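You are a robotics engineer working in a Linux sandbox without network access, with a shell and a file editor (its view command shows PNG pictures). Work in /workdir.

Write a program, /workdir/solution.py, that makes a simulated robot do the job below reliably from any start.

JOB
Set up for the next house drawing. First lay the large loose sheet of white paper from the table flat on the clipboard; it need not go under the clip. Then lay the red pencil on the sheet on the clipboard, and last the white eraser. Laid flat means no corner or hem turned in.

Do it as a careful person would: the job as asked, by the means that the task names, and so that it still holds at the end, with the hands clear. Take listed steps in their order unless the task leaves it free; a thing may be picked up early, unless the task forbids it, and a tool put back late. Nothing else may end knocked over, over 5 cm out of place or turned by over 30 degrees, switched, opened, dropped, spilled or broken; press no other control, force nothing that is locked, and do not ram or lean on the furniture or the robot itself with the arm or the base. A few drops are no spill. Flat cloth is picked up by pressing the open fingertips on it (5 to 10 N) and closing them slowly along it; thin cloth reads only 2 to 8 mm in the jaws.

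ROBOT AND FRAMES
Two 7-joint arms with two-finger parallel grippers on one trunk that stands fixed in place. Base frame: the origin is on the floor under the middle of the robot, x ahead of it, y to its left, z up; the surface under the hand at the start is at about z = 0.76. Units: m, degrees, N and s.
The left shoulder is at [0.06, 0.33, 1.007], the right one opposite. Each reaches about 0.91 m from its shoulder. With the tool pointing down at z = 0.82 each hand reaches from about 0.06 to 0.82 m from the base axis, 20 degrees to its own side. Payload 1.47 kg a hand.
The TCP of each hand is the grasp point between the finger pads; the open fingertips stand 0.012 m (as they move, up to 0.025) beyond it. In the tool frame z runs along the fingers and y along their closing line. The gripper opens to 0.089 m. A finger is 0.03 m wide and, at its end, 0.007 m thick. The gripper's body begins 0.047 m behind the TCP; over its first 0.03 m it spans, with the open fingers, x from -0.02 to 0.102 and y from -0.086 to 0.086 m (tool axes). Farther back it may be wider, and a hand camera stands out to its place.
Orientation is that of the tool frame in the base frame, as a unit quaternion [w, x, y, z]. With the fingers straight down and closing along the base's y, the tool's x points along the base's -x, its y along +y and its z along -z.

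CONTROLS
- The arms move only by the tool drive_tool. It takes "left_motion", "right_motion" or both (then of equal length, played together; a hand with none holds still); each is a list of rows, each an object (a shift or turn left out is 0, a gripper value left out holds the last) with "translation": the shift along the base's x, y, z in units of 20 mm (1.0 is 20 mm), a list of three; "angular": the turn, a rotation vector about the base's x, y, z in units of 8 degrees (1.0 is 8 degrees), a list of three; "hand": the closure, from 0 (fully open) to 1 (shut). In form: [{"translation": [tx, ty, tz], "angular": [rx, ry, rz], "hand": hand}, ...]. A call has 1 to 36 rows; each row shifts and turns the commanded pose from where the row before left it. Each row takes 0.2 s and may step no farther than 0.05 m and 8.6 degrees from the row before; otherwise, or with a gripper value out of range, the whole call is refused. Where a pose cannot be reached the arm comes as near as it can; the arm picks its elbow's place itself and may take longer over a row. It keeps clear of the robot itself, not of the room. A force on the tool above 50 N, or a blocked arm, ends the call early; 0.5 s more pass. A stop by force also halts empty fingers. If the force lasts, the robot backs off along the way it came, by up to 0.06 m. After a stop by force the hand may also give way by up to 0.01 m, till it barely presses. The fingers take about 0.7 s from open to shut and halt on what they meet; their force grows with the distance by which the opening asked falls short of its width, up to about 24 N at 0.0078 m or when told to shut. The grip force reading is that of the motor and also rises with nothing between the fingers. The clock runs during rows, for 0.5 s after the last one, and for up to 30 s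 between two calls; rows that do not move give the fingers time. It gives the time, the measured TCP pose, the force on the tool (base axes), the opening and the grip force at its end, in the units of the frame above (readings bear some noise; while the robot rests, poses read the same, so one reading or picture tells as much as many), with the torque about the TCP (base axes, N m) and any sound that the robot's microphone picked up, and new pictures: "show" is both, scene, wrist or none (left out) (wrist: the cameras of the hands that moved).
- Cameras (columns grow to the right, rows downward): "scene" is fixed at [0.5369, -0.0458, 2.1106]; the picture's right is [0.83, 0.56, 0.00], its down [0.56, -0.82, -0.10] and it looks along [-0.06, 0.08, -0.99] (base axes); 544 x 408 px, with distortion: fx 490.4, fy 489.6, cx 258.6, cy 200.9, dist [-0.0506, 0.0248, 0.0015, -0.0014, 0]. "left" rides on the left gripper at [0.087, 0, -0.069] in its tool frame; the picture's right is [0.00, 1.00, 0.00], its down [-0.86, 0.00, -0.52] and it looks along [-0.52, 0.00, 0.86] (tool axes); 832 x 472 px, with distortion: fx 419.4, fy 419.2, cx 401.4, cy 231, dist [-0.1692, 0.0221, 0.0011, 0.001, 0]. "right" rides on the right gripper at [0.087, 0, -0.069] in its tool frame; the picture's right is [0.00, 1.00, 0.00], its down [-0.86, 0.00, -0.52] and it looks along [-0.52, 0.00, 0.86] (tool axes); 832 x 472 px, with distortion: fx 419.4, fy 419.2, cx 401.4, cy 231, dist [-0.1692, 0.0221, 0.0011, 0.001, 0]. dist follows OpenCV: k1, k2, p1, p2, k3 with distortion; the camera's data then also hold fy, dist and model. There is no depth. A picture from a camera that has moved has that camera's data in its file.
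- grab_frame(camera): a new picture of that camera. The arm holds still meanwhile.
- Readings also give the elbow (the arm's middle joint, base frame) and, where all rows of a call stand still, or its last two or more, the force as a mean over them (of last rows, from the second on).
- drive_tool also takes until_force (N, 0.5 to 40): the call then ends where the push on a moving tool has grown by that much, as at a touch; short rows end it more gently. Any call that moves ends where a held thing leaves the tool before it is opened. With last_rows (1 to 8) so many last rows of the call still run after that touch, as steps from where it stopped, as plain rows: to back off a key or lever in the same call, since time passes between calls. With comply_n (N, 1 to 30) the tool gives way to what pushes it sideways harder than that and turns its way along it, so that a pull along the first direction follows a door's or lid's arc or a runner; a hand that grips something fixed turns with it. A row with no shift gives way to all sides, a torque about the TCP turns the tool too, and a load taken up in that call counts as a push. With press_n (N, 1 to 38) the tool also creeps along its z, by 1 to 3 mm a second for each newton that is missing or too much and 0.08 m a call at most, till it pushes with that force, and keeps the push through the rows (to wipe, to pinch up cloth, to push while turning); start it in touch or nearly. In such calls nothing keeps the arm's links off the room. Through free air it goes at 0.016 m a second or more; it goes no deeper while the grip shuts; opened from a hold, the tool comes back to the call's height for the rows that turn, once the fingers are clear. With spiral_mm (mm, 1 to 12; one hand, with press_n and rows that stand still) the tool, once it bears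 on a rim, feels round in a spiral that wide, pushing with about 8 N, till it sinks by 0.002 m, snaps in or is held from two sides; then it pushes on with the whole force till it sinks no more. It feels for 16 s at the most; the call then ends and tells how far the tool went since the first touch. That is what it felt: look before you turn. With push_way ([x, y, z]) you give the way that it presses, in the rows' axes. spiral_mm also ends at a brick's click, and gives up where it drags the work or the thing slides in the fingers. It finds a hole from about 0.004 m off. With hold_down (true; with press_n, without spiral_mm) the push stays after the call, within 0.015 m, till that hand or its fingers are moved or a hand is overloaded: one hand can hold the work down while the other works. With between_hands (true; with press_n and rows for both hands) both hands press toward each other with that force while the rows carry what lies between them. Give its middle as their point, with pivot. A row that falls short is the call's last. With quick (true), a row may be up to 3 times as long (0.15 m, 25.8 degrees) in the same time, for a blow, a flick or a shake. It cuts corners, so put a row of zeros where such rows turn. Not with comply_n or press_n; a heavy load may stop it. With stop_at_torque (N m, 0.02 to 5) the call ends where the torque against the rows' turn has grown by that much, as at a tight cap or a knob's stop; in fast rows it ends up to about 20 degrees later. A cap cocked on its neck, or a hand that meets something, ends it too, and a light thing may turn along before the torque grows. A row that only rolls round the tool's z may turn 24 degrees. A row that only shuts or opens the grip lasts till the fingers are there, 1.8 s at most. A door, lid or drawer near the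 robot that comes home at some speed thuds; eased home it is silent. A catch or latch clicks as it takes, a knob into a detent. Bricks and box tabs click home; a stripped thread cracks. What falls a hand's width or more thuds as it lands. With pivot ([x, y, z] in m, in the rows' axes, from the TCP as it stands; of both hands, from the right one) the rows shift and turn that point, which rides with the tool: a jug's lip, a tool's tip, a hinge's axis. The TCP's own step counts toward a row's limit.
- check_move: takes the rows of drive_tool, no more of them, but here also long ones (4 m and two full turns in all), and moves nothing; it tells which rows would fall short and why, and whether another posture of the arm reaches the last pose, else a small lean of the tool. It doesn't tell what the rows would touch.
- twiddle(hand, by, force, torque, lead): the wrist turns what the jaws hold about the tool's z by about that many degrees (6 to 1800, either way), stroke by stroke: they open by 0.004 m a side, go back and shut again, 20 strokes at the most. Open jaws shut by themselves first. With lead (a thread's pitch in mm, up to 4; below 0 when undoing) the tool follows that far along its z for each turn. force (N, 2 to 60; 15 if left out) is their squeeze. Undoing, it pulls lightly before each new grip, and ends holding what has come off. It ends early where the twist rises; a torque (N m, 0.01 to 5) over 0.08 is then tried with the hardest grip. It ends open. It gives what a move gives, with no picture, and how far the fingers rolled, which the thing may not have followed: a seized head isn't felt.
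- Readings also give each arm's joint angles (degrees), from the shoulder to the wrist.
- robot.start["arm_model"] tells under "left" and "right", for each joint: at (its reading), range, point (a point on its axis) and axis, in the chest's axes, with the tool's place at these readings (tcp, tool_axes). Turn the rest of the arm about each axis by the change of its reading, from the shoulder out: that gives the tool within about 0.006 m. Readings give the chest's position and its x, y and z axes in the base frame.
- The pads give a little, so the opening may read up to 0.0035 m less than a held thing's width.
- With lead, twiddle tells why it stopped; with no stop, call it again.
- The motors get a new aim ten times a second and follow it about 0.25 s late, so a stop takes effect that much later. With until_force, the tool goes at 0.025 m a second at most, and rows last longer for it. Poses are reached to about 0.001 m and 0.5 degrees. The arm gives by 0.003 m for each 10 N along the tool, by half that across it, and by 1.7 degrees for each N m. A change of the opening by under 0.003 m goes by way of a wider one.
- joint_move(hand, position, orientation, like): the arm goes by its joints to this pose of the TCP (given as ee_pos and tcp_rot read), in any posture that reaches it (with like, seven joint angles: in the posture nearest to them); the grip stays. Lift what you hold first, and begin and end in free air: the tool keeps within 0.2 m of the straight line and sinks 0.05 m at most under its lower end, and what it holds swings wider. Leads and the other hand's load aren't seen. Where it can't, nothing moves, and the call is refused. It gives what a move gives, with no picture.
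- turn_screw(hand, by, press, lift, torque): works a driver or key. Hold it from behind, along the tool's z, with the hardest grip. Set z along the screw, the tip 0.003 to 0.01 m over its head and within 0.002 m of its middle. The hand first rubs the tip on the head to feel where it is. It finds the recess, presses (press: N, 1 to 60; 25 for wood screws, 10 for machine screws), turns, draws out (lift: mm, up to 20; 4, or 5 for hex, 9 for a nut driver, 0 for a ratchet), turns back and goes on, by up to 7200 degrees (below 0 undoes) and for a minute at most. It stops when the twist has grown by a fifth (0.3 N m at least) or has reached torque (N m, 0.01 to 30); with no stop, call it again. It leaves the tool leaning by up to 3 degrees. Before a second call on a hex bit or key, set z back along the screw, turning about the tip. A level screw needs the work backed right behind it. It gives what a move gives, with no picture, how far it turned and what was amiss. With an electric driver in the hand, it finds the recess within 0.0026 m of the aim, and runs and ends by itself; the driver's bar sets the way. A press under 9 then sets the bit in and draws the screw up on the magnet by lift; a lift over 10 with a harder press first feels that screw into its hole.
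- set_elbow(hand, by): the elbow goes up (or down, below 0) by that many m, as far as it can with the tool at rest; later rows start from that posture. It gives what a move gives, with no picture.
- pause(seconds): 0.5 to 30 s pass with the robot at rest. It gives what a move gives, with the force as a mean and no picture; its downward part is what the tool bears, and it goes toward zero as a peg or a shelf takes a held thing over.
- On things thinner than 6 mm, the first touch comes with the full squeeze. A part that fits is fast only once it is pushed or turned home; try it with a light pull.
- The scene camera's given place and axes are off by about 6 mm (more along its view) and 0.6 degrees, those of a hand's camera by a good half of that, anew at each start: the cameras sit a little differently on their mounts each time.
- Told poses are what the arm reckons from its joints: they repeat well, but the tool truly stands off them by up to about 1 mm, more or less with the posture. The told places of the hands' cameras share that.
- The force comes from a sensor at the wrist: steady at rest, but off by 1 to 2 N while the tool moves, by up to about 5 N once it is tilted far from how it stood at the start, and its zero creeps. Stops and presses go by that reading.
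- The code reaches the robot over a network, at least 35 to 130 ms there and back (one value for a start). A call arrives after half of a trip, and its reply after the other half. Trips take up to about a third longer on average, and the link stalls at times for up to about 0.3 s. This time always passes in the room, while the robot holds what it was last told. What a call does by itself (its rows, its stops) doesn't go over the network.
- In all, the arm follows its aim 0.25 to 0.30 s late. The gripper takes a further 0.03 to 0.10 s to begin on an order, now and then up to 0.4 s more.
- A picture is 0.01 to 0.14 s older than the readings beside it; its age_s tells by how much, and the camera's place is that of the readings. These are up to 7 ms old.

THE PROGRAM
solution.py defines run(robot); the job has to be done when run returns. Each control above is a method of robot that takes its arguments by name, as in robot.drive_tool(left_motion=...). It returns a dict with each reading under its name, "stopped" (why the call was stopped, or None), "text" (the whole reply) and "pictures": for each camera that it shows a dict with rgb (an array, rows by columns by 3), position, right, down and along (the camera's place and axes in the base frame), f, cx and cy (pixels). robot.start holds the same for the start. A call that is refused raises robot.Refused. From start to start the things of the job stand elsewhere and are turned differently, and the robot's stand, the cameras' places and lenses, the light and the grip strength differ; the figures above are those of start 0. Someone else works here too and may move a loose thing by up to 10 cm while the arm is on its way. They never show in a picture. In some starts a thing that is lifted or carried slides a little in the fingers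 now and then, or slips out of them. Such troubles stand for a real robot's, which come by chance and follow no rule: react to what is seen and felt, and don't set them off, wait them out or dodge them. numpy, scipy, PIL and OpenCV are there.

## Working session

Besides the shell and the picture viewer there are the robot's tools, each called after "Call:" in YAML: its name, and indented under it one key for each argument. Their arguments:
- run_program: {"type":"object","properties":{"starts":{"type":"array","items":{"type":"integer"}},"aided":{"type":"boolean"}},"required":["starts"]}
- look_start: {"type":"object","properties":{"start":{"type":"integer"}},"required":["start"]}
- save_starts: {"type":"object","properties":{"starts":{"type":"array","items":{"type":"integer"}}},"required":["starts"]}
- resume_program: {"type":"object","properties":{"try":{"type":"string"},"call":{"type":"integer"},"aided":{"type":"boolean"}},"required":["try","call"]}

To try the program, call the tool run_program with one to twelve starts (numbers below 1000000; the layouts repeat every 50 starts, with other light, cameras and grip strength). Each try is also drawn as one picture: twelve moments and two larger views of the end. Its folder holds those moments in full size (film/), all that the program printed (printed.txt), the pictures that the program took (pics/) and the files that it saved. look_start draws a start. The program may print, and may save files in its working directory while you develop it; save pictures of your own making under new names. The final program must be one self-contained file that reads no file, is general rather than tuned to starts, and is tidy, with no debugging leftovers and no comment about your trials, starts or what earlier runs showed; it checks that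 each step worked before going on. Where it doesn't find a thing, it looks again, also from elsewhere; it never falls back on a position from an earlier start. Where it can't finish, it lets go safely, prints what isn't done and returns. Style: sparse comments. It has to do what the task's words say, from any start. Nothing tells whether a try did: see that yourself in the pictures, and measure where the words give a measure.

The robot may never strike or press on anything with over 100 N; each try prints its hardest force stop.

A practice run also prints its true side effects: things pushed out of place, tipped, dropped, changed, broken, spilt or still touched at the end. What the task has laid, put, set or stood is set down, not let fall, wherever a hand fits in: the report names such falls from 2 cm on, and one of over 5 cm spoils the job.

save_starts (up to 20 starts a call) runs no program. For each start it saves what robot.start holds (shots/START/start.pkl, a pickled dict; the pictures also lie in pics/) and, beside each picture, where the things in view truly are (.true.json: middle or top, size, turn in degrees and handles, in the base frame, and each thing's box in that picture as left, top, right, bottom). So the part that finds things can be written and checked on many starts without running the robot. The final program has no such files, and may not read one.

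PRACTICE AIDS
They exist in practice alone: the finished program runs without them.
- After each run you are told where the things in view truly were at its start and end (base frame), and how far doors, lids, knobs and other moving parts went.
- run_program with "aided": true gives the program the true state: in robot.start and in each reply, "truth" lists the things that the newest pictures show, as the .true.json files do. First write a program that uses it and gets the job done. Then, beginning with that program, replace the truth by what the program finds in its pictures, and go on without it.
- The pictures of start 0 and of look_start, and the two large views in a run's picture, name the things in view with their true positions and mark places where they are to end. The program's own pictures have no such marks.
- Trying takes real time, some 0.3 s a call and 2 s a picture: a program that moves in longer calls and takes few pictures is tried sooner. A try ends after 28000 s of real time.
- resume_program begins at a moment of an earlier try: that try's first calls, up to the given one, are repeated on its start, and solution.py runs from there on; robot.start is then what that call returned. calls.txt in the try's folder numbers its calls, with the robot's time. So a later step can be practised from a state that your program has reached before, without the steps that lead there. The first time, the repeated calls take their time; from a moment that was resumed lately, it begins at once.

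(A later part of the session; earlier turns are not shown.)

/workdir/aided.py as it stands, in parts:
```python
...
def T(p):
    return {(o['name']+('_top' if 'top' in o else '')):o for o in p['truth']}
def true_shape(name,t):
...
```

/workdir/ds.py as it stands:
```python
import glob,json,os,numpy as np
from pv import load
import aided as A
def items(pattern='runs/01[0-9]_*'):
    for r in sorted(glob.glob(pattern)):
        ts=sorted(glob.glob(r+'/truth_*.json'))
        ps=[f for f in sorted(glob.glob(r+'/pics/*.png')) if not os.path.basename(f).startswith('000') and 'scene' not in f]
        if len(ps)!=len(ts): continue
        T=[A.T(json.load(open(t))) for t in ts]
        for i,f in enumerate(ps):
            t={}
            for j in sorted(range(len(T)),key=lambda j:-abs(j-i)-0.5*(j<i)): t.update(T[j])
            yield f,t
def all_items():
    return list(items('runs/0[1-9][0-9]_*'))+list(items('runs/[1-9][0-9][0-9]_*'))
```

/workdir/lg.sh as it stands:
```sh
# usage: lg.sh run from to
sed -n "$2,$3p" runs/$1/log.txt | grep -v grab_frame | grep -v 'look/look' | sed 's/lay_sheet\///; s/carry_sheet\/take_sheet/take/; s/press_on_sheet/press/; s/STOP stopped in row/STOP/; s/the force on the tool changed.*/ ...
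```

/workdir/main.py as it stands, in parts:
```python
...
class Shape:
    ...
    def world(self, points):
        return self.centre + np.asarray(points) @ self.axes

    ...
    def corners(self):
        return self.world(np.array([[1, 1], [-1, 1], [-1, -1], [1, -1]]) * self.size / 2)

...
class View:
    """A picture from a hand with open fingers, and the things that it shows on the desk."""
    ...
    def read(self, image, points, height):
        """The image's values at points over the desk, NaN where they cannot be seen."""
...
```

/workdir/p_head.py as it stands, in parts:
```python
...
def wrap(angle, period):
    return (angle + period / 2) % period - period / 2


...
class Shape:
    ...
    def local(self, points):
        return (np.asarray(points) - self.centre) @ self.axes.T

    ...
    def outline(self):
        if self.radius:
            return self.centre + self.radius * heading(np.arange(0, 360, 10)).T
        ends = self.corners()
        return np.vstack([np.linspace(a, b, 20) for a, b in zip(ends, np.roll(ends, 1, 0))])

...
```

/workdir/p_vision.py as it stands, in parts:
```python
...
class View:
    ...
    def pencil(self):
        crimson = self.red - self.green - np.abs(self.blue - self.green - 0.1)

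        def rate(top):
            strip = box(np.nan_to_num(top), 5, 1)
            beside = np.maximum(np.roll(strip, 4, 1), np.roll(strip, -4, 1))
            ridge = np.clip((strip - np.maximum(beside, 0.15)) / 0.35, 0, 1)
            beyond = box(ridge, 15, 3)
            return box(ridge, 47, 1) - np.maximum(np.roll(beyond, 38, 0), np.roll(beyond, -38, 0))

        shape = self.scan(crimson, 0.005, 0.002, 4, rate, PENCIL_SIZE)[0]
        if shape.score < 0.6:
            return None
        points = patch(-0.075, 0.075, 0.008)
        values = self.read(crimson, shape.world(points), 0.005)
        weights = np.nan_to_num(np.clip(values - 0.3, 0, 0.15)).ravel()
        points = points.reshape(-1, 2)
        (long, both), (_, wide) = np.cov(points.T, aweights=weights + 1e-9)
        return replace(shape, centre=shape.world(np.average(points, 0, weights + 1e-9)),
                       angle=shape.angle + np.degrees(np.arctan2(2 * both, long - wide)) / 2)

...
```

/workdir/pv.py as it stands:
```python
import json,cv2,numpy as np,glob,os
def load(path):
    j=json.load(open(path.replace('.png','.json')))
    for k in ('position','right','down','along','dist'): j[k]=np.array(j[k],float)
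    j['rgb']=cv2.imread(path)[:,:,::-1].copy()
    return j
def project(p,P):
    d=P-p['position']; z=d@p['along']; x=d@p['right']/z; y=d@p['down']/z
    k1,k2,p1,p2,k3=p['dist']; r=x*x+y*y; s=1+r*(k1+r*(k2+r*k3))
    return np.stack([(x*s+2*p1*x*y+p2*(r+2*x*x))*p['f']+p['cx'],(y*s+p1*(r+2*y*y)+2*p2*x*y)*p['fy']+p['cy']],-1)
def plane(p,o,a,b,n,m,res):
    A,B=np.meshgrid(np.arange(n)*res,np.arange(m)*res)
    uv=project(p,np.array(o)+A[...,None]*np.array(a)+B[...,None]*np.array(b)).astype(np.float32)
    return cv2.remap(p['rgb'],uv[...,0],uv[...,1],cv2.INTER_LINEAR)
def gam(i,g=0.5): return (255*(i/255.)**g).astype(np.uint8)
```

Call:
run_program:
  starts: [22,26,27,29,64,62,50,53]
  aided: true

```text
start 22: the program ran to its end; ended at 247 s after 163 calls; force stops 0; side effects: none; picture: runs/031_start22/film.png
truly, at the start (base frame, m): scrap paper sheet middle [0.43, -0.29, 0.76], its own corners [[0.323, -0.437, 0.76], [0.533, -0.44, 0.76], [0.537, -0.143, 0.76], [0.327, -0.14, 0.76]], 100% lying open; clipboard top [0.466, 0.013, 0.763], turned -4.0 degrees; two B pencil middle [0.425, 0.186, 0.764], turned -175.0 degrees; eraser middle [0.23, 0.27, 0.766], turned 176.0 degrees; wire clip middle [0.329, 0.027, 0.765], turned to -0.8 degrees (shut -1.0, open 75.0); clipboard middle [0.443, 0.018, 0.764], turned -4.0 degrees; lamp head middle [0.55, 0.564, 1.061], turned to 0.0 degrees (shut -25.0, open 20.0); pencil pot middle [0.657, 0.31, 0.81], turned -90.0 degrees
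truly, at the end (base frame, m): scrap paper sheet middle [0.474, 0.02, 0.764], its own corners [[0.614, -0.097, 0.763], [0.631, 0.112, 0.763], [0.335, 0.136, 0.767], [0.318, -0.073, 0.769]], 100% lying open; clipboard top [0.466, 0.013, 0.763], turned -4.0 degrees; two B pencil middle [0.5, 0.023, 0.767], turned -95.0 degrees; eraser middle [0.431, 0.027, 0.769], turned -95.0 degrees; clipboard middle [0.443, 0.018, 0.764], turned -4.0 degrees; hard pencil middle [0.55, -0.497, 0.764], turned -8.0 degrees; wire clip middle [0.329, 0.027, 0.765], turned to -0.8 degrees (shut -1.0, open 75.0); soft pencil middle [0.545, -0.532, 0.764], turned 3.0 degrees
truly, parts that move: wire clip turns from -1 (shut) to 75 (open) degrees: -0.8 at the start, -0.8 to -0.8 on the way, -0.8 at the end; lamp head turns from -25 (shut) to 20 (open) degrees: 0 at the start, 0 to 0 on the way, 0 at the end; shavings drawer slides from 0 (shut) to 50 (open) mm: 0 at the start, 0 to 0 on the way, 0 at the end; lamp switch turns from -10 (shut) to 10 (open) degrees: 10 at the start, 10 to 10 on the way, 10 at the end

start 26: the program ran to its end; ended at 255 s after 157 calls; force stops 0; side effects: none; picture: runs/031_start26/film.png
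truly, at the start (base frame, m): scrap paper sheet middle [0.433, -0.288, 0.76], its own corners [[0.33, -0.439, 0.76], [0.54, -0.435, 0.76], [0.536, -0.138, 0.76], [0.326, -0.142, 0.76]], 100% lying open; clipboard top [0.538, 0.038, 0.763], turned 82.0 degrees; two B pencil middle [0.273, 0.348, 0.764], turned -69.0 degrees; eraser middle [0.347, 0.207, 0.766], turned 131.0 degrees; wire clip middle [0.514, -0.097, 0.766], turned to -0.8 degrees (shut -1.0, open 75.0); clipboard middle [0.531, 0.016, 0.764], turned 82.0 degrees; lamp head middle [0.55, 0.564, 1.061], turned to 0.0 degrees (shut -25.0, open 20.0); pencil pot middle [0.657, 0.289, 0.81], turned -90.0 degrees; lamp switch middle [0.518, 0.557, 0.793], turned to 10.0 degrees (shut -10.0, open 10.0)
truly, at the end (base frame, m): scrap paper sheet middle [0.531, 0.038, 0.765], its own corners [[0.403, -0.09, 0.763], [0.61, -0.126, 0.766], [0.66, 0.166, 0.765], [0.453, 0.202, 0.763]], 100% lying open; clipboard top [0.538, 0.038, 0.763], turned 82.0 degrees; two B pencil middle [0.554, 0.028, 0.767], turned -100.0 degrees; eraser middle [0.498, 0.043, 0.769], turned 80.0 degrees; clipboard middle [0.531, 0.016, 0.764], turned 82.0 degrees; hard pencil middle [0.55, -0.518, 0.764], turned -8.0 degrees; wire clip middle [0.514, -0.097, 0.765], turned to -0.8 degrees (shut -1.0, open 75.0); soft pencil middle [0.545, -0.553, 0.764], turned 3.0 degrees
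truly, parts that move: wire clip turns from -1 (shut) to 75 (open) degrees: -0.8 at the start, -0.8 to -0.8 on the way, -0.8 at the end; lamp head turns from -25 (shut) to 20 (open) degrees: 0 at the start, 0 to 0 on the way, 0 at the end; lamp switch turns from -10 (shut) to 10 (open) degrees: 10 at the start, 10 to 10 on the way, 10 at the end; shavings drawer slides from 0 (shut) to 50 (open) mm: 0 at the start, 0 to 0 on the way, 0 at the end; ink pad lid turns from 0 (shut) to 172 (open) degrees: 172 at the start, 172 to 172 on the way, 172 at the end

start 27: the program ran to its end; ended at 219 s after 133 calls; force stops 0; side effects: none; picture: runs/031_start27/film.png
truly, at the start (base frame, m): scrap paper sheet middle [0.43, -0.29, 0.76], its own corners [[0.323, -0.437, 0.76], [0.533, -0.44, 0.76], [0.537, -0.143, 0.76], [0.327, -0.14, 0.76]], 100% lying open; clipboard top [0.523, 0.075, 0.763], turned -1.0 degrees; two B pencil middle [0.362, 0.39, 0.764], turned 6.0 degrees; eraser middle [0.273, -0.077, 0.766], turned -46.0 degrees; wire clip middle [0.385, 0.082, 0.765], turned to -0.8 degrees (shut -1.0, open 75.0); clipboard middle [0.5, 0.079, 0.764], turned -1.0 degrees; pencil pot middle [0.577, 0.257, 0.81], turned -90.0 degrees; lamp head middle [0.55, 0.564, 1.061], turned to 0.0 degrees (shut -25.0, open 20.0)
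truly, at the end (base frame, m): scrap paper sheet middle [0.522, 0.081, 0.764], its own corners [[0.666, -0.03, 0.763], [0.674, 0.18, 0.763], [0.377, 0.192, 0.768], [0.369, -0.018, 0.77]], 100% lying open; clipboard top [0.523, 0.075, 0.763], turned -1.0 degrees; two B pencil middle [0.5, 0.084, 0.767], turned 88.0 degrees; eraser middle [0.553, 0.078, 0.769], turned -92.0 degrees; clipboard middle [0.5, 0.079, 0.764], turned -1.0 degrees; pencil pot middle [0.577, 0.257, 0.81], turned -90.0 degrees; long ruler middle [0.708, -0.04, 0.761], turned 88.0 degrees
truly, parts that move: wire clip turns from -1 (shut) to 75 (open) degrees: -0.8 at the start, -0.8 to -0.8 on the way, -0.8 at the end; lamp head turns from -25 (shut) to 20 (open) degrees: 0 at the start, 0 to 0 on the way, 0 at the end; shavings drawer slides from 0 (shut) to 50 (open) mm: 0 at the start, 0 to 0 on the way, 0 at the end; lamp switch turns from -10 (shut) to 10 (open) degrees: 10 at the start, 10 to 10 on the way, 10 at the end; ink pad lid turns from 0 (shut) to 172 (open) degrees: 172 at the start, 172 to 172 on the way, 172 at the end; tin lid turns from 0 (shut) to 110 (open) degrees: -0 at the start, -0 to -0 on the way, -0 at the end

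start 29: the program ran to its end; ended at 179 s after 112 calls; force stops 0; side effects: none; picture: runs/031_start29/film.png
truly, at the start (base frame, m): scrap paper sheet middle [0.43, -0.34, 0.76], its own corners [[0.323, -0.487, 0.76], [0.533, -0.49, 0.76], [0.537, -0.193, 0.76], [0.327, -0.19, 0.76]], 100% lying open; clipboard top [0.392, 0.044, 0.763], turned 88.0 degrees; two B pencil middle [0.206, 0.168, 0.764], turned -86.0 degrees; eraser middle [0.212, 0.019, 0.766], turned 179.0 degrees; pencil pot middle [0.573, 0.207, 0.81], turned -90.0 degrees; wire clip middle [0.383, -0.094, 0.765], turned to -0.8 degrees (shut -1.0, open 75.0); clipboard middle [0.388, 0.021, 0.764], turned 88.0 degrees; broad set square middle [0.739, 0.269, 0.761], turned -82.0 degrees; lamp switch middle [0.518, 0.507, 0.793], turned to 10.0 degrees (shut -10.0, open 10.0); long ruler middle [0.704, -0.09, 0.761], turned 88.0 degrees; drawing lamp middle [0.55, 0.535, 0.922], turned -90.0 degrees; art brush middle [0.766, -0.12, 0.765], turned -87.0 degrees
truly, at the end (base frame, m): scrap paper sheet middle [0.389, 0.043, 0.764], its own corners [[0.276, -0.099, 0.768], [0.486, -0.11, 0.77], [0.501, 0.186, 0.763], [0.292, 0.197, 0.763]], 100% lying open; clipboard top [0.392, 0.044, 0.763], turned 88.0 degrees; two B pencil middle [0.419, 0.039, 0.767], turned -92.0 degrees; eraser middle [0.359, 0.046, 0.769], turned -93.0 degrees; clipboard middle [0.388, 0.021, 0.764], turned 88.0 degrees; wire clip middle [0.383, -0.094, 0.765], turned to -0.8 degrees (shut -1.0, open 75.0); hard pencil middle [0.466, -0.6, 0.764], turned -8.0 degrees; pencil pot middle [0.573, 0.207, 0.81], turned -90.0 degrees; soft pencil middle [0.461, -0.635, 0.764], turned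 3.0 degrees; colour pencil middle [0.666, -0.5, 0.764], turned -2.0 degrees; colour pencil middle [0.656, -0.535, 0.764], turned 1.0 degrees
truly, parts that move: wire clip turns from -1 (shut) to 75 (open) degrees: -0.8 at the start, -0.8 to -0.8 on the way, -0.8 at the end; lamp switch turns from -10 (shut) to 10 (open) degrees: 10 at the start, 10 to 10 on the way, 10 at the end; lamp head turns from -25 (shut) to 20 (open) degrees: 0 at the start, 0 to 0 on the way, 0 at the end; instrument drawer slides from 0 (shut) to 320 (open) mm: 0 at the start, 0 to 0 on the way, 0 at the end; pencil drawer slides from 0 (shut) to 320 (open) mm: 0 at the start, 0 to 0 on the way, 0 at the end

start 64: the program ran to its end; ended at 180 s after 109 calls; force stops 0; side effects: none; picture: runs/031_start64/film.png
truly, at the start (base frame, m): scrap paper sheet middle [0.43, -0.29, 0.76], its own corners [[0.323, -0.437, 0.76], [0.533, -0.44, 0.76], [0.537, -0.143, 0.76], [0.327, -0.14, 0.76]], 100% lying open; clipboard top [0.382, 0.039, 0.763], turned 179.0 degrees; two B pencil middle [0.487, 0.254, 0.764], turned -111.0 degrees; eraser middle [0.399, 0.277, 0.766], turned 2.0 degrees; lamp head middle [0.55, 0.564, 1.061], turned to 0.0 degrees (shut -25.0, open 20.0); clipboard middle [0.405, 0.035, 0.764], turned 179.0 degrees; pencil pot middle [0.598, 0.257, 0.81], turned -90.0 degrees; wire clip middle [0.52, 0.032, 0.765], turned to -0.8 degrees (shut -1.0, open 75.0); lamp switch middle [0.518, 0.557, 0.793], turned to 10.0 degrees (shut -10.0, open 10.0)
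truly, at the end (base frame, m): scrap paper sheet middle [0.377, 0.039, 0.764], its own corners [[0.521, -0.071, 0.768], [0.529, 0.139, 0.769], [0.233, 0.15, 0.763], [0.225, -0.06, 0.763]], 100% lying open; clipboard top [0.382, 0.039, 0.763], turned 179.0 degrees; two B pencil middle [0.404, 0.056, 0.767], turned -92.0 degrees; eraser middle [0.344, 0.047, 0.769], turned 87.0 degrees; clipboard middle [0.405, 0.035, 0.764], turned 179.0 degrees; hard pencil middle [0.491, -0.55, 0.764], turned -8.0 degrees; wire clip middle [0.52, 0.032, 0.765], turned to -0.8 degrees (shut -1.0, open 75.0); soft pencil middle [0.486, -0.585, 0.764], turned 3.0 degrees; pencil pot middle [0.598, 0.257, 0.81], turned -90.0 degrees; colour pencil middle [0.691, -0.45, 0.764], turned -2.0 degrees; colour pencil middle [0.681, -0.485, 0.764], turned 1.0 degrees
truly, parts that move: lamp head turns from -25 (shut) to 20 (open) degrees: 0 at the start, 0 to 0 on the way, 0 at the end; wire clip turns from -1 (shut) to 75 (open) degrees: -0.8 at the start, -0.8 to -0.8 on the way, -0.8 at the end; lamp switch turns from -10 (shut) to 10 (open) degrees: 10 at the start, 10 to 10 on the way, 10 at the end; shavings drawer slides from 0 (shut) to 50 (open) mm: 0 at the start, 0 to 0 on the way, 0 at the end

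start 62: the program ran to its end; ended at 257 s after 178 calls; force stops 0; side effects: none; picture: runs/031_start62/film.png
truly, at the start (base frame, m): scrap paper sheet middle [0.43, -0.24, 0.76], its own corners [[0.323, -0.387, 0.76], [0.533, -0.39, 0.76], [0.537, -0.093, 0.76], [0.327, -0.09, 0.76]], 100% lying open; clipboard top [0.518, 0.086, 0.763], turned 180.0 degrees; two B pencil middle [0.514, 0.491, 0.764], turned 134.0 degrees; eraser middle [0.239, 0.319, 0.766], turned 85.0 degrees; clipboard middle [0.541, 0.082, 0.764], turned 180.0 degrees; lamp head middle [0.55, 0.614, 1.061], turned to 0.0 degrees (shut -25.0, open 20.0); pencil pot middle [0.657, 0.337, 0.81], turned -90.0 degrees; wire clip middle [0.656, 0.08, 0.765], turned to -0.8 degrees (shut -1.0, open 75.0)
truly, at the end (base frame, m): scrap paper sheet middle [0.518, 0.082, 0.764], its own corners [[0.665, -0.024, 0.768], [0.667, 0.186, 0.769], [0.37, 0.189, 0.763], [0.368, -0.021, 0.763]], 100% lying open; clipboard top [0.518, 0.086, 0.763], turned 180.0 degrees; two B pencil middle [0.514, 0.491, 0.764], turned 134.0 degrees; eraser middle [0.239, 0.319, 0.766], turned 85.0 degrees; lamp head middle [0.55, 0.614, 1.061], turned to 0.0 degrees (shut -25.0, open 20.0); lamp switch middle [0.518, 0.607, 0.793], turned to 10.0 degrees (shut -10.0, open 10.0); drawing lamp middle [0.55, 0.635, 0.922], turned -90.0 degrees; pencil pot middle [0.657, 0.337, 0.81], turned -90.0 degrees; broad set square middle [0.823, 0.399, 0.761], turned -82.0 degrees; hard pencil middle [0.55, -0.47, 0.764], turned -8.0 degrees; soft pencil middle [0.545, -0.505, 0.764], turned 3.0 degrees; notebook middle [0.88, 0.635, 0.766], turned -86.0 degrees
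truly, parts that move: lamp head turns from -25 (shut) to 20 (open) degrees: 0 at the start, 0 to 0 on the way, 0 at the end; wire clip turns from -1 (shut) to 75 (open) degrees: -0.8 at the start, -0.8 to -0.8 on the way, -0.8 at the end; shavings drawer slides from 0 (shut) to 50 (open) mm: 0 at the start, 0 to 0 on the way, 0 at the end; lamp switch turns from -10 (shut) to 10 (open) degrees: 10 at the start, 10 to 10 on the way, 10 at the end; ink pad lid turns from 0 (shut) to 172 (open) degrees: 172 at the start, 172 to 172 on the way, 172 at the end
Not done: the pencil does not lie on the sheet

start 50: the program ran to its end; ended at 204 s after 130 calls; force stops 0; side effects: none; picture: runs/031_start50/film.png
truly, at the start (base frame, m): scrap paper sheet middle [0.43, -0.24, 0.76], its own corners [[0.323, -0.387, 0.76], [0.533, -0.39, 0.76], [0.537, -0.093, 0.76], [0.327, -0.09, 0.76]], 100% lying open; clipboard top [0.467, 0.062, 0.763], turned -90.0 degrees; two B pencil middle [0.479, 0.346, 0.764], turned -173.0 degrees; eraser middle [0.27, 0.091, 0.766], turned 15.0 degrees; wire clip middle [0.472, 0.2, 0.765], turned to -0.8 degrees (shut -1.0, open 75.0); pencil pot middle [0.598, 0.307, 0.81], turned -90.0 degrees; clipboard middle [0.471, 0.085, 0.764], turned -90.0 degrees; lamp head middle [0.55, 0.614, 1.061], turned to 0.0 degrees (shut -25.0, open 20.0)
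truly, at the end (base frame, m): scrap paper sheet middle [0.473, 0.063, 0.764], its own corners [[0.367, -0.085, 0.763], [0.577, -0.086, 0.763], [0.579, 0.211, 0.768], [0.369, 0.212, 0.769]], 100% lying open; clipboard top [0.467, 0.062, 0.763], turned -90.0 degrees; two B pencil middle [0.504, 0.058, 0.767], turned -90.0 degrees; eraser middle [0.443, 0.062, 0.769], turned 90.0 degrees; clipboard middle [0.471, 0.085, 0.764], turned -90.0 degrees; hard pencil middle [0.491, -0.5, 0.764], turned -8.0 degrees; soft pencil middle [0.486, -0.535, 0.764], turned 3.0 degrees; pencil pot middle [0.598, 0.307, 0.81], turned -90.0 degrees; colour pencil middle [0.691, -0.4, 0.764], turned -2.0 degrees; colour pencil middle [0.681, -0.435, 0.764], turned 1.0 degrees; long ruler middle [0.729, 0.01, 0.761], turned 88.0 degrees
truly, parts that move: wire clip turns from -1 (shut) to 75 (open) degrees: -0.8 at the start, -0.8 to -0.8 on the way, -0.8 at the end; lamp head turns from -25 (shut) to 20 (open) degrees: 0 at the start, 0 to 0 on the way, 0 at the end; shavings drawer slides from 0 (shut) to 50 (open) mm: 0 at the start, 0 to 0 on the way, 0 at the end; ink pad lid turns from 0 (shut) to 172 (open) degrees: 172 at the start, 172 to 172 on the way, 172 at the end; lamp switch turns from -10 (shut) to 10 (open) degrees: 10 at the start, 10 to 10 on the way, 10 at the end; tin lid turns from 0 (shut) to 110 (open) degrees: -0 at the start, -0 to -0 on the way, -0 at the end

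start 53: the program ran to its end; ended at 198 s after 116 calls; force stops 0; side effects: none; picture: runs/031_start53/film.png
truly, at the start (base frame, m): scrap paper sheet middle [0.53, -0.39, 0.76], its own corners [[0.423, -0.537, 0.76], [0.633, -0.54, 0.76], [0.637, -0.243, 0.76], [0.427, -0.24, 0.76]], 100% lying open; clipboard top [0.517, -0.088, 0.763], turned -90.0 degrees; two B pencil middle [0.384, 0.34, 0.764], turned -23.0 degrees; eraser middle [0.318, 0.264, 0.766], turned -60.0 degrees; lamp head middle [0.65, 0.464, 1.061], turned to 0.0 degrees (shut -25.0, open 20.0); pencil pot middle [0.648, 0.157, 0.81], turned -90.0 degrees; wire clip middle [0.522, 0.05, 0.765], turned to -0.8 degrees (shut -1.0, open 75.0); lamp switch middle [0.618, 0.457, 0.793], turned to 10.0 degrees (shut -10.0, open 10.0); clipboard middle [0.521, -0.065, 0.764], turned -90.0 degrees; drawing lamp middle [0.65, 0.485, 0.922], turned -90.0 degrees; broad set square middle [0.814, 0.219, 0.761], turned -82.0 degrees
truly, at the end (base frame, m): scrap paper sheet middle [0.521, -0.087, 0.764], its own corners [[0.415, -0.235, 0.763], [0.625, -0.236, 0.763], [0.627, 0.061, 0.768], [0.417, 0.062, 0.769]], 100% lying open; clipboard top [0.517, -0.088, 0.763], turned -90.0 degrees; two B pencil middle [0.552, -0.09, 0.767], turned -91.0 degrees; eraser middle [0.492, -0.086, 0.769], turned -90.0 degrees; clipboard middle [0.521, -0.065, 0.764], turned -90.0 degrees; hard pencil middle [0.541, -0.65, 0.764], turned -8.0 degrees; pencil pot middle [0.648, 0.157, 0.81], turned -90.0 degrees; soft pencil middle [0.536, -0.685, 0.764], turned 3.0 degrees
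truly, parts that move: lamp head turns from -25 (shut) to 20 (open) degrees: 0 at the start, 0 to 0 on the way, 0 at the end; wire clip turns from -1 (shut) to 75 (open) degrees: -0.8 at the start, -0.8 to -0.8 on the way, -0.8 at the end; lamp switch turns from -10 (shut) to 10 (open) degrees: 10 at the start, 10 to 10 on the way, 10 at the end; paint box lid turns from 0 (shut) to 172 (open) degrees: 172 at the start, 172 to 172 on the way, 172 at the end; shavings drawer slides from 0 (shut) to 50 (open) mm: 0 at the start, 0 to 0 on the way, 0 at the end; ink pad lid turns from 0 (shut) to 172 (open) degrees: 172 at the start, 172 to 172 on the way, 172 at the end
```

```bash
cd /workdir && sh odd.sh 031 | cut -c1-700; n=$(grep -n "grasp pencil" runs/031_start62/log.txt | head -1 | cut -d: -f1); sh lg.sh 031_start62 $((n-3)) $((n+26)) 170 | sed 's/ ez.*J\[[^]]*\]//'; grep survey runs/031_start62/log.txt | tail -1
```

```text
== runs/031_start22 
  e0.0070; e-0.0020; pencil off 0.000 yaw 4 tilt 0 w 0.008; SLIP@65; pencil off 0.000 yaw 4 tilt 0 w 0.008; down0.7923; JM100; eraser off 0.000 yaw -4 tilt 7 w 0.02; SLIP@113; eraser off 0.000 yaw 24 tilt 0 w 0.02; MISS; eraser off 0.000 yaw -11 tilt 0 w 0.02; down0.7914 | min ez 1.08
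== runs/031_start26 
  e0.0000; e-0.0050; SLIP@45; e0.0000; e-0.0030; e0.0000; e-0.0060; e0.0000; e-0.0050; e-0.0070; SHORT@98 155.0 lay_sheet/carry_sheet/park_right; refused; pencil off 0.000 yaw 111 tilt -7 w 0.008; down0.7939; JM128; eraser off 0.000 yaw 131 tilt 0 w 0.02; down0.7923 | min ez 1.03
== runs/031_start27 
  e0.0030; e-0.0050; JM58; ERR:pencil [0.353 0.389] 4.2 s0.99 err [-9. -1.] -1.8; pencil off 0.000 yaw 4 tilt 0 w 0.008; SLIP@73; eraser off 0.000 yaw 133 tilt 0 w 0.02; MISS; refused; refused; refused; refused; refused; refused; refused; refused; refused; refused; eraser off 0.000 yaw 142 tilt 14 w 0.02; down0.795 | min ez 1.06
== runs/031_start29 
  e-0.0010; e-0.0090; pencil off 0.000 yaw 94 tilt 0 w 0.008; MISS; refused; pencil off 0.000 yaw 95 tilt -14 w 0.008; down0.7957; JM79; eraser off 0.000 yaw -1 tilt 0 w 0.02; down0.792 | min ez 1.07
== runs/031_start50 
  e0.0020; e-0.0030; e-0.0050; pencil off 0.000 yaw 8 tilt 0 w 0.008; MISS; pencil off -0.039 yaw 2 tilt 0 w 0.008; down0.7923; eraser off 0.000 yaw 15 tilt 0 w 0.02; down0.792 | min ez 1.06
== runs/031_start53 
  none:clipboard; e0.0000; e-0.0100; NUDGE; JM70; ERR:pencil [0.376 0.346] 156.1 s0.99 err [-8. 6.] -0.9; pencil off 0.000 yaw 156 tilt 0 w 0.008; down0.7917; eraser off 0.000 yaw 120 tilt 0 w 0.02; down0.7919 | min ez 1.09
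== runs/031_start62 Not done: the pencil does not lie on the sheet
  e-0.0020; e-0.0110; NUDGE; none:pencil; none:pencil; none:pencil; ERR:pencil [0.507 0.51 ] 132.1 s0.80 err [-7. 19.] -1.9; none:pencil; pencil off -0.026 yaw 132 tilt 0 w 0.008; none:pencil; none:pencil; none:pencil; ERR:pencil [0.508 0.508] 132.2 s0.87 err [-6. 17.] -1.8; none:pencil; pencil off -0.026 yaw 132 tilt 0 w 0.008; none:pencil; none:pencil; none:pencil; ERR:pencil [0.507 0.508] 132.0 s0.86 err [-7. 17.] -2.0; none:pencil; pencil off -0.026 yaw 132 tilt 0 w 0.008; none:pencil; none:pencil; none:pencil; ERR:pencil [0.508 0.508] 132.3 s0.86 err [-6. 17.] -1.7; none:pencil; pencil off -0.026 yaw 132 tilt 0 w 0.008; none:pencil; none:pencil; none:pencil; ERR:pencil [0.507 0.508] 132
== runs/031_start64 
  e0.0070; e-0.0020; pencil off -0.039 yaw 69 tilt 0 w 0.008; ERR:pencil [0.48 0.242] 68.7 s0.66 err [ -7. -12.] -0.3; down0.7928; JM76; eraser off 0.000 yaw 3 tilt 0 w 0.02; down0.8028; down0.792 | min ez 1.1
   ?  pencil NONE 
76 pick/spy_cg/choose_grasp/can_reach every row is in reach
   ?  grasp pencil off -0.026 yaw 132 tilt 0 w 0.008
77 123.8 pick/reach l p[0.5252, 0.4921, 0.9014] F[0.0, 0.0, -0.6] g0.0889   
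   ?  pencil [0.516 0.486] 134.0 s0.97 err [ 2. -5.] 0.0
79 124.7 lies_on_sheet/locate/look/hover/rise l p[0.5243, 0.4923, 0.909] F[-0.1, 0.2, -0.3] g0.0889   
80 128.9 lies_on_sheet/locate/look/hover l p[0.4693, 0.2806, 1.1133] F[-0.1, 0.4, -0.2] g0.0889   
   ?  pencil NONE 
82 130.7 lies_on_sheet/locate/look/hover l p[0.4207, 0.2791, 1.0307] F[-0.3, 0.2, -0.4] g0.0889   
   ?  pencil NONE 
84 132.2 lies_on_sheet/locate/look/hover l p[0.4017, 0.2804, 1.1171] F[-0.1, 0.3, -0.6] g0.0889   
   ?  pencil NONE 
86 134.8 lies_on_sheet/locate/look/hover l p[0.4013, -0.0002, 1.1178] F[0.2, 0.7, -0.7] g0.0889   
   ?  pencil [0.508 0.508] 132.2 s0.87 err [-6. 17.] -1.8
88 138.1 lies_on_sheet/locate/look/hover l p[0.4687, 0.2794, 1.1114] F[-0.1, 0.6, -0.1] g0.0889   
   ?  pencil NONE 
90 pick/spy_cg/choose_grasp/can_reach every row is in reach
   ?  grasp pencil off -0.026 yaw 132 tilt 0 w 0.008
91 142.8 pick/reach l p[0.5259, 0.489, 0.9013] F[0.0, -0.1, -0.3] g0.0889   
   ?  pencil [0.515 0.486] 134.2 s0.97 err [ 1. -5.] 0.2
93 144.5 lies_on_sheet/locate/look/hover/rise l p[0.526, 0.4896, 0.9098] F[0.0, 0.2, -0.5] g0.0889   
94 148.7 lies_on_sheet/locate/look/hover l p[0.4681, 0.2805, 1.1136] F[-0.3, 0.6, -0.7] g0.0889   
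   ?  survey {'sheet': ([0.43, -0.236], 1.0), 'clipboard': ([0.536, 0.086], 0.92), 'pencil': ([0.501, 0.511], 0.78), 'eraser': ([0.234, 0.323], 1.0), 'pot': ([0.654, 0.338], 0.95), 'lamp': ([0.548, 0.649], 0.95)} 364
```

```bash
cd /workdir && cat > t_pic.py <<'E'
import sys,glob,json,numpy as np,cv2
from ev import load,project,A
import main as M
def get(r,n):
    ts=sorted(glob.glob(f'runs/{r}/truth_*.json')); ps=[f for f in sorted(glob.glob(f'runs/{r}/pics/*.png')) if 'scene' not in f and '/000_' not in f][-len(ts):]
    i=ts.index(f'runs/{r}/truth_{n:03d}.json'); return load(ps[i]),A.T(json.load(open(ts[i]))),ps[i]
def crop(p,c,half=70,size=350):
    q=project(p,np.array([[*c,0.765]]))[0]
    return cv2.resize(cv2.getRectSubPix(p['rgb'],(2*half,2*half),(float(q[0]),float(q[1])))[:,:,::-1],(size,size),interpolation=cv2.INTER_CUBIC)
if __name__=='__main__':
    ims=[]
    for n in (81,83,87,78):
        p,t,f=get('031_start62',n); ims.append(crop(p,(0.514,0.491),70 if n!=78 else 160,320)); print(f)
        if n==81:
            g=A.true_shape('pencil',t); v=M.View(p)
            pts=g.world(np.c_[np.linspace(-0.06,0.06,13),np.zeros(13)])
            print(np.round([np.exp(v.read(im,pts,0.005))-20 for im in (v.red,v.green,v.blue)]))
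    cv2.imwrite('v/p62.png',np.hstack(ims))
E
python3 t_pic.py; cat ev.py | head -50
```

```text
runs/031_start62/pics/100_left.png
[[221. 223. 178. 185. 186. 182. 183. 183. 179. 180. 184. 209. 217.]
 [174. 209. 129. 147. 144. 140. 136. 129. 113. 100.  91. 140. 179.]
 [145. 191. 130. 144. 143. 138. 136. 129. 116. 105.  97. 124. 152.]]
runs/031_start62/pics/102_left.png
runs/031_start62/pics/106_left.png
runs/031_start62/pics/096_left.png
import sys,time,numpy as np
from multiprocessing import Pool
import cv2; cv2.setNumThreads(1)
from ds import *; from pv import load,project
ns={}; exec(open('p_head.py').read()+open('p_vision.py').read(),ns)
View=ns['View']; wrap=ns['wrap']
def visible(v,s):
    return np.isfinite(v.read(v.blue,s.outline(),0)).mean()
def one(a):
    f,t,names=a; v=View(load(f)); out=[]
    for n in names:
        t0=time.time(); s=getattr(v,n); dt=time.time()-t0; g=A.true_shape(n,t)
        vis=visible(v,g) if g else 0
        e=(s.centre-g.centre) if s and g else None
        da=wrap(s.angle-g.angle,360 if n=='clipboard' and CLIP else 180) if s and g else None
        out.append((f,n,vis,s.score if s else None,e,da,dt,s.centre if s else None,round(v.range,2)))
    return out
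CLIP='clip' in sys.argv
if __name__=='__main__':
    names=sys.argv[1].split(','); D=all_items()
    if len(sys.argv)>2 and sys.argv[2].isdigit(): D=D[::int(sys.argv[2])]
    pat=[a[1:] for a in sys.argv if a.startswith('@')]
    if pat: D=[d for d in D if any(p in d[0] for p in pat)]
    with Pool(2) as P: R=sum(P.map(one,[(f,t,names) for f,t in D]),[])
    for n in names:
        r=[x for x in R if x[1]==n]
        tol={'pencil':0.016,'pot':0.02,'lamp':0.025}.get(n,0.014); at={'pencil':5,'eraser':10,'pot':999,'lamp':999}.get(n,2.5)
        ok=[x for x in r if x[4] is not None and np.linalg.norm(x[4])<tol and abs(x[5])<at]
        bad=[x for x in r if x[3] is not None and not any(x is y for y in ok)]
        miss=[x for x in r if x[3] is None and x[2]>0.85]
        print(f"== {n}: ok {len(ok)} bad {len(bad)} miss {len(miss)} time {np.mean([x[6] for x in r]):.2f}")
        if ok:
            E=np.array([x[4] for x in ok])*1000
            print('  rms',np.sqrt((E**2).mean(0)).round(1),'max',np.abs(E).max(0).round(1),'ang max',np.max([abs(x[5]) for x in ok]).round(1),'score pct',np.percentile([x[3] for x in ok],[0,5,25,50]).round(2),'full-vis min',np.min([x[3] for x in ok if x[2]>0.95] or [0]).round(2))
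        for x in bad[:12]: print('  BAD',x[0][5:],'vis %.2f'%x[2],'score %.2f'%x[3],x[7].round(3),None if x[4] is None else ((x[4]*1000).round(0),round(x[5],1)),x[8])
        for x in miss[:12]: print('  MISS',x[0][5:],'vis %.2f'%x[2],x[8])
```

View /workdir/v/p62.png

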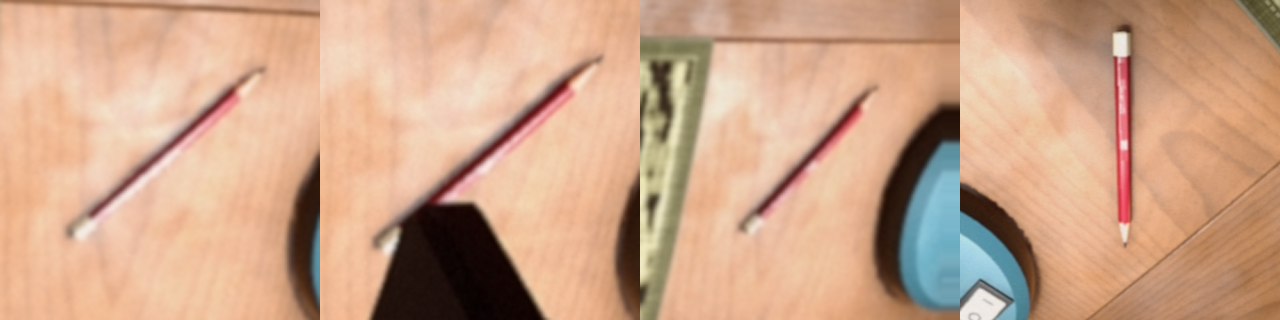

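```bash
cd /workdir && cat ds.py; python3 - <<'E'
from t_pic import *
np.set_printoptions(linewidth=200,precision=2,suppress=True)
for n in (81,87):
    p,t,f=get('031_start62',n); v=M.View(p); g=A.true_shape('pencil',t)
    cr=v.red-v.green-np.abs(v.blue-v.green-0.1)
    X,Y=np.meshgrid(np.linspace(-0.06,0.06,13),np.arange(-0.014,0.009,0.002))
    print(v.read(cr,g.world(np.dstack([X,Y])),0.005))
E
```

```text
import glob,json,os,numpy as np
from pv import load
import aided as A
def items(pattern='runs/01[0-9]_*'):
    for r in sorted(glob.glob(pattern)):
        ts=sorted(glob.glob(r+'/truth_*.json'))
        ps=[f for f in sorted(glob.glob(r+'/pics/*.png')) if not os.path.basename(f).startswith('000') and 'scene' not in f]
        if len(ps)!=len(ts): continue
        T=[A.T(json.load(open(t))) for t in ts]
        for i,f in enumerate(ps):
            t={}
            for j in sorted(range(len(T)),key=lambda j:-abs(j-i)-0.5*(j<i)): t.update(T[j])
            yield f,t
def all_items():
    return list(items('runs/0[1-9][0-9]_*'))+list(items('runs/[1-9][0-9][0-9]_*'))
[[-0.05 -0.02 -0.06 -0.05 -0.03 -0.06 -0.1  -0.1  -0.08 -0.11 -0.07 -0.08 -0.08]
 [-0.05 -0.04 -0.06 -0.05 -0.03 -0.05 -0.09 -0.1  -0.06 -0.1  -0.06 -0.09 -0.07]
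 [-0.06 -0.03 -0.06 -0.06 -0.03 -0.03 -0.08 -0.08 -0.06 -0.08 -0.05 -0.09 -0.05]
 [-0.07 -0.04 -0.05 -0.05 -0.03 -0.03 -0.05 -0.06 -0.04 -0.05 -0.04 -0.07 -0.05]
 [-0.07 -0.06  0.   -0.04 -0.03 -0.02 -0.04 -0.03  0.03  0.05  0.07 -0.03 -0.05]
 [-0.05 -0.08  0.06 -0.04 -0.04 -0.03 -0.04  0.01  0.12  0.2   0.27  0.04 -0.07]
 [-0.05 -0.1   0.09 -0.02 -0.02 -0.01 -0.    0.06  0.17  0.28  0.4   0.1  -0.1 ]
 [-0.04 -0.12  0.19  0.09  0.11  0.12  0.16  0.22  0.32  0.45  0.55  0.15 -0.07]
 [-0.05 -0.13  0.29  0.21  0.29  0.33  0.33  0.34  0.4   0.51  0.57  0.18 -0.03]
 [-0.04 -0.09  0.1   0.07  0.13  0.16  0.1   0.09  0.1   0.13  0.11  0.06 -0.03]
 [-0.05 -0.05 -0.01 -0.02 -0.    0.   -0.01 -0.04 -0.01 -0.02 -0.04 -0.02 -0.03]
 [-0.06 -0.05 -0.03 -0.03 -0.04 -0.03 -0.04 -0.08 -0.02 -0.05 -0.06 -0.04 -0.04]]
[[-0.07 -0.07 -0.02  0.11  0.06  0.14  0.11  0.06  0.14  0.19  0.2   0.23 -0.05]
 [-0.06 -0.09  0.02  0.18  0.12  0.23  0.19  0.18  0.28  0.37  0.42  0.42 -0.05]
 [-0.05 -0.1   0.05  0.23  0.2   0.32  0.25  0.32  0.42  0.55  0.64  0.59 -0.04]
 [-0.05 -0.11  0.09  0.33  0.34  0.45  0.33  0.49  0.57  0.72  0.8   0.68 -0.01]
 [-0.05 -0.11  0.13  0.45  0.5   0.55  0.41  0.56  0.63  0.68  0.77  0.58  0.02]
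 [-0.05 -0.11  0.13  0.33  0.37  0.4   0.32  0.38  0.39  0.39  0.43  0.35  0.01]
 [-0.05 -0.08  0.05  0.12  0.13  0.14  0.12  0.13  0.12  0.13  0.13  0.11 -0.02]
 [-0.06 -0.05 -0.    0.01  0.01  0.02  0.01  0.01  0.01  0.    0.01  0.01 -0.04]
 [-0.07 -0.04 -0.03 -0.02 -0.03 -0.02 -0.02 -0.03 -0.02 -0.03 -0.03 -0.03 -0.05]
 [-0.08 -0.04 -0.04 -0.03 -0.04 -0.03 -0.04 -0.05 -0.02 -0.04 -0.04 -0.04 -0.05]
 [-0.09 -0.04 -0.04 -0.04 -0.05 -0.04 -0.05 -0.06 -0.02 -0.05 -0.05 -0.04 -0.05]
 [-0.1  -0.05 -0.04 -0.05 -0.06 -0.06 -0.07 -0.07 -0.03 -0.04 -0.06 -0.04 -0.06]]
```

```bash
cd /workdir && cat > e3.py <<'E'
import sys,pickle,numpy as np,cv2,types
from multiprocessing import Pool
cv2.setNumThreads(1)
from ds import *; from pv import load
src=open('p_head.py').read()+open('p_vision.py').read()
def mk(name,reps):
    s=src.replace('if shape.score < 0.6:','if shape.score < 0.05:')
    for a,b in reps: assert a in s,a; s=s.replace(a,b)
    m=types.ModuleType(name); sys.modules[name]=m; exec(s,m.__dict__); return m
OLD='''        weights = np.nan_to_num(np.clip(values - 0.3, 0, 0.15)).ravel()
'''
NEW='''        values = np.nan_to_num(values)
        peak = values.max(0)
        weights = np.maximum(values - np.maximum(peak / 2, 0.1), 0)
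        weights = (weights / (weights.sum(0) + 1e-9) * np.clip(peak - 0.15, 0, 0.1)).ravel()
'''
V={'old':mk('a',[]),'mid':mk('b',[('beside, 0.15)) / 0.35','beside, 0.08)) / 0.27'),(OLD,NEW)]),'low':mk('c',[('beside, 0.15)) / 0.35','beside, 0.03)) / 0.25'),(OLD,NEW.replace('0.15, 0','0.12, 0'))])}
def one(a):
    f,t=a; p=load(f); g=A.true_shape('pencil',t); out={}
    for k,m in V.items():
        v=m.View(p); s=v.pencil
        vis=np.isfinite(v.read(v.blue,g.outline(),0)).mean() if g else 0
        near=g is not None and np.linalg.norm(g.centre-v.middle)<0.9*v.range
        out[k]=(s.score if s else 0, g.local(s.centre) if s and g else np.array([9,9]), m.wrap(s.angle-g.angle,180) if s and g else 90, vis*near, f)
    return out
if __name__=='__main__':
    D=[d for d in all_items() if d[0][5:8]>='019']; D=D[::2]+[d for d in D[1::2] if 'start62' in d[0] or 'start12' in d[0]]
    print(len(D))
    with Pool(2) as P: R=P.map(one,D,8)
    pickle.dump(R,open('v/e3.pkl','wb'))
    for k in V:
        r=[x[k] for x in R]; good=lambda x:abs(x[1][0])<0.05 and abs(x[1][1])<0.013 and abs(x[2])<8
        ok=[x for x in r if good(x) and x[3]>0.95]; bad=sorted([x for x in r if not good(x)],key=lambda x:-x[0])
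        sc=np.sort([x[0] for x in ok]); al=np.array([abs(x[1][0]) for x in ok if x[0]>0.6])
        print(k,len(ok),'low true',sc[:20:2].round(2),'<0.6:',(sc<0.6).sum(),'along pct',np.percentile(al,[50,90,99,100]).round(4),'ang',np.percentile([abs(x[2]) for x in ok if x[0]>0.6],[90,100]).round(1))
        print('   false',[(round(x[0],2),x[4][5:16]+x[4][-13:-9],round(x[3],1)) for x in bad[:7]])
E
time python3 e3.py
```

```text
771
old 487 low true [0.35 0.4  0.43 0.44 0.46 0.47 0.47 0.47 0.48 0.48] <0.6: 32 along pct [0.0039 0.0083 0.0235 0.0258] ang [1.1 2.6]
   false [(0.98, '030_start11016_', np.float64(0.0)), (0.68, '024_start1//043', np.float64(0.3)), (0.67, '029_start1//043', np.float64(0.3)), (0.66, '024_start1//046', np.float64(0.3)), (0.65, '029_start1//046', np.float64(0.3)), (0.58, '031_start62004_', np.float64(0.0)), (0.57, '030_start17004_', np.float64(0.0))]
mid 488 low true [0.58 0.63 0.68 0.69 0.69 0.7  0.7  0.71 0.72 0.72] <0.6: 2 along pct [0.0032 0.0064 0.0097 0.0175] ang [1.4 3.4]
   false [(1.0, '030_start11016_', np.float64(0.0)), (1.0, '029_start1//043', np.float64(0.3)), (0.99, '024_start1//043', np.float64(0.3)), (0.99, '024_start1//046', np.float64(0.3)), (0.99, '029_start1//046', np.float64(0.3)), (0.83, '029_start21045_', np.float64(0.0)), (0.77, '023_start1//043', np.float64(0.5))]
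low 487 low true [0.72 0.73 0.76 0.78 0.81 0.82 0.83 0.85 0.85 0.85] <0.6: 0 along pct [0.0033 0.0069 0.0099 0.0174] ang [1.4 3.7]
   false [(1.0, '030_start11016_', np.float64(0.0)), (1.0, '029_start1//043', np.float64(0.3)), (0.99, '024_start1//043', np.float64(0.3)), (0.99, '024_start1//046', np.float64(0.3)), (0.98, '029_start1//046', np.float64(0.3)), (0.91, '023_start23/267', np.float64(0.0)), (0.89, '021_start12/270', np.float64(0.4))]
real	4m34.775s
user	8m46.919s
sys	0m13.200s
```

```bash
cd /workdir && python3 - <<'E'
import pickle,numpy as np,cv2,sys
sys.argv=['x']
import e3
from pv import load,project
R=pickle.load(open('v/e3.pkl','rb'))
good=lambda x:abs(x[1][0])<0.05 and abs(x[1][1])<0.013 and abs(x[2])<8
ims=[]
bad=sorted([x for x in R if not good(x['mid'])],key=lambda x:-x['mid'][0])[:14]
for x in bad:
    f=x['mid'][4]; p=load(f); s=e3.V['mid'].View(p).pencil
    print(f[5:],[round(x[k][0],2) for k in x],s.centre.round(2),x['mid'][1].round(3),round(x['mid'][2]),round(x['mid'][3],1))
    q=project(p,np.array([[*s.centre,0.765]]))[0]; im=p['rgb'].copy()
    for c in project(p,np.insert(s.corners(),2,0.765,-1)): cv2.circle(im,tuple(c.round().astype(int).tolist()),2,(0,255,255),-1)
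    ims.append(cv2.getRectSubPix(im,(180,180),(float(q[0]),float(q[1])))[:,:,::-1])
cv2.imwrite('v/pf.png',np.vstack([np.hstack(ims[:7]),np.hstack(ims[7:14])]))
E
```

```text
030_start11/pics/016_right.png [0.98, 1.0, 1.0] [0.35 0.23] [ 0.002 -0.018] 0 0.0
029_start1/pics/043_left.png [0.67, 1.0, 1.0] [ 0.74 -0.51] [-0.224  0.671] 3 0.3
024_start1/pics/043_left.png [0.68, 0.99, 0.99] [ 0.73 -0.51] [-0.222  0.67 ] 3 0.3
024_start1/pics/046_left.png [0.66, 0.99, 0.99] [ 0.74 -0.51] [-0.223  0.67 ] 3 0.3
029_start1/pics/046_left.png [0.65, 0.99, 0.98] [ 0.74 -0.51] [-0.223  0.671] 3 0.3
029_start21/pics/045_right.png [0.54, 0.83, 0.88] [ 0.67 -0.45] [-0.524  0.817] 11 0.0
023_start1/pics/043_left.png [0.52, 0.77, 0.8] [ 0.74 -0.51] [-0.232  0.667] 6 0.5
024_start3/pics/016_right.png [0.5, 0.74, 0.85] [ 0.55 -0.7 ] [ 0.56 -0.89] 28 0.0
024_start3/pics/002_right.png [0.51, 0.74, 0.82] [ 0.54 -0.7 ] [ 0.551 -0.894] 28 0.0
030_start15/pics/101_left.png [0.48, 0.72, 0.81] [0.18 0.37] [0.445 0.189] -7 0.0
023_start23/pics/267_left.png [0.48, 0.7, 0.91] [ 0.57 -0.53] [-0.694 -0.739] -67 0.0
030_start13/pics/039_right.png [0.39, 0.69, 0.79] [0.18 0.19] [-0.064 -0.229] -74 0.0
024_start3/pics/195_right.png [0.4, 0.68, 0.79] [ 0.53 -0.67] [ 0.577 -0.002] 84 0.4
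029_start10/pics/072_left.png [0.34, 0.68, 0.86] [ 0.69 -0.44] [-0.571 -0.588] -75 0.4
```

View /workdir/v/pf.png

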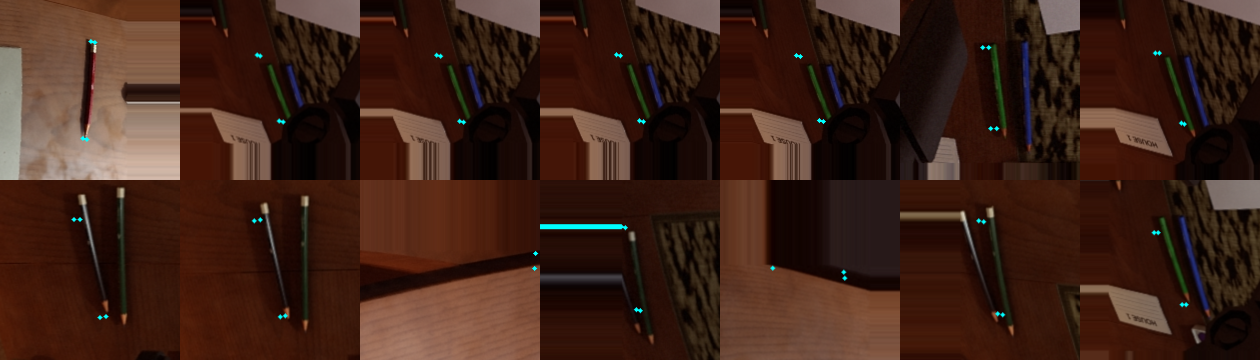

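```bash
cd /workdir && python3 - <<'E'
s=open('e3.py').read()
a=s.index("V={"); b=s.index("def one")
s=s[:a]+'''B="            beside = np.maximum(np.roll(strip, 4, 1), np.roll(strip, -4, 1))\\n"
B2="            beside = np.max([np.roll(strip, shift, 1) for shift in (-7, -4, 4, 7)], 0)\\n"
N=('strip = box(np.nan_to_num(top), 5, 1)','strip = box(np.nan_to_num(top, nan=1), 5, 1)')
V={'mid':mk('b',[('beside, 0.15)) / 0.35','beside, 0.08)) / 0.27'),(OLD,NEW),(B,B2),N])}
'''+s[b:]
s=s.replace("bad[:7]","bad[:12]").replace("round(x[3],1)","round(float(x[3]),1)")
open('e3.py','w').write(s)
E
time python3 e3.py
```

```text
771
mid 403 low true [0.59 0.69 0.7  0.71 0.72 0.72 0.73 0.74 0.74 0.79] <0.6: 1 along pct [0.0032 0.0063 0.0096 0.0175] ang [1.3 3.4]
   false [(1.0, '020_start2//039', 0.0), (1.0, '020_start2//050', 0.0), (1.0, '020_start25/050', 1.0), (1.0, '020_start54/079', 1.0), (1.0, '022_start54/266', 1.0), (1.0, '022_start54/287', 1.0), (1.0, '023_start1//160', 1.0), (1.0, '023_start14/066', 0.7), (1.0, '023_start7//170', 1.0), (1.0, '024_start1//170', 1.0), (1.0, '024_start1//185', 1.0), (1.0, '024_start1//200', 1.0)]
real	1m44.653s
user	3m21.767s
sys	0m5.067s
```

```bash
cd /workdir && python3 - <<'E'
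s=open('e3.py').read()
s=s.replace('B2="            beside = np.max([np.roll(strip, shift, 1)','B2="            ground = box(np.nan_to_num(top, nan=1), 5, 1)\\n            beside = np.max([np.roll(ground, shift, 1)').replace(",(B,B2),N])",",(B,B2)])")
open('e3.py','w').write(s)
E
time python3 e3.py
```

```text
771
mid 488 low true [0.58 0.63 0.68 0.69 0.69 0.7  0.7  0.71 0.72 0.72] <0.6: 2 along pct [0.0032 0.0064 0.0097 0.0175] ang [1.4 3.4]
   false [(1.0, '030_start11016_', 0.0), (0.99, '024_start1//046', 0.3), (0.98, '024_start1//043', 0.3), (0.77, '023_start1//187', 0.7), (0.7, '023_start23/267', 0.0), (0.66, '030_start15/101', 0.0), (0.64, '023_start23/189', 0.0), (0.61, '030_start20/044', 0.6), (0.59, '024_start1//103', 0.8), (0.59, '020_start12002_', 0.0), (0.56, '029_start10002_', 0.0), (0.56, '024_start1//099', 0.8)]
real	2m3.803s
user	4m0.002s
sys	0m5.109s
```

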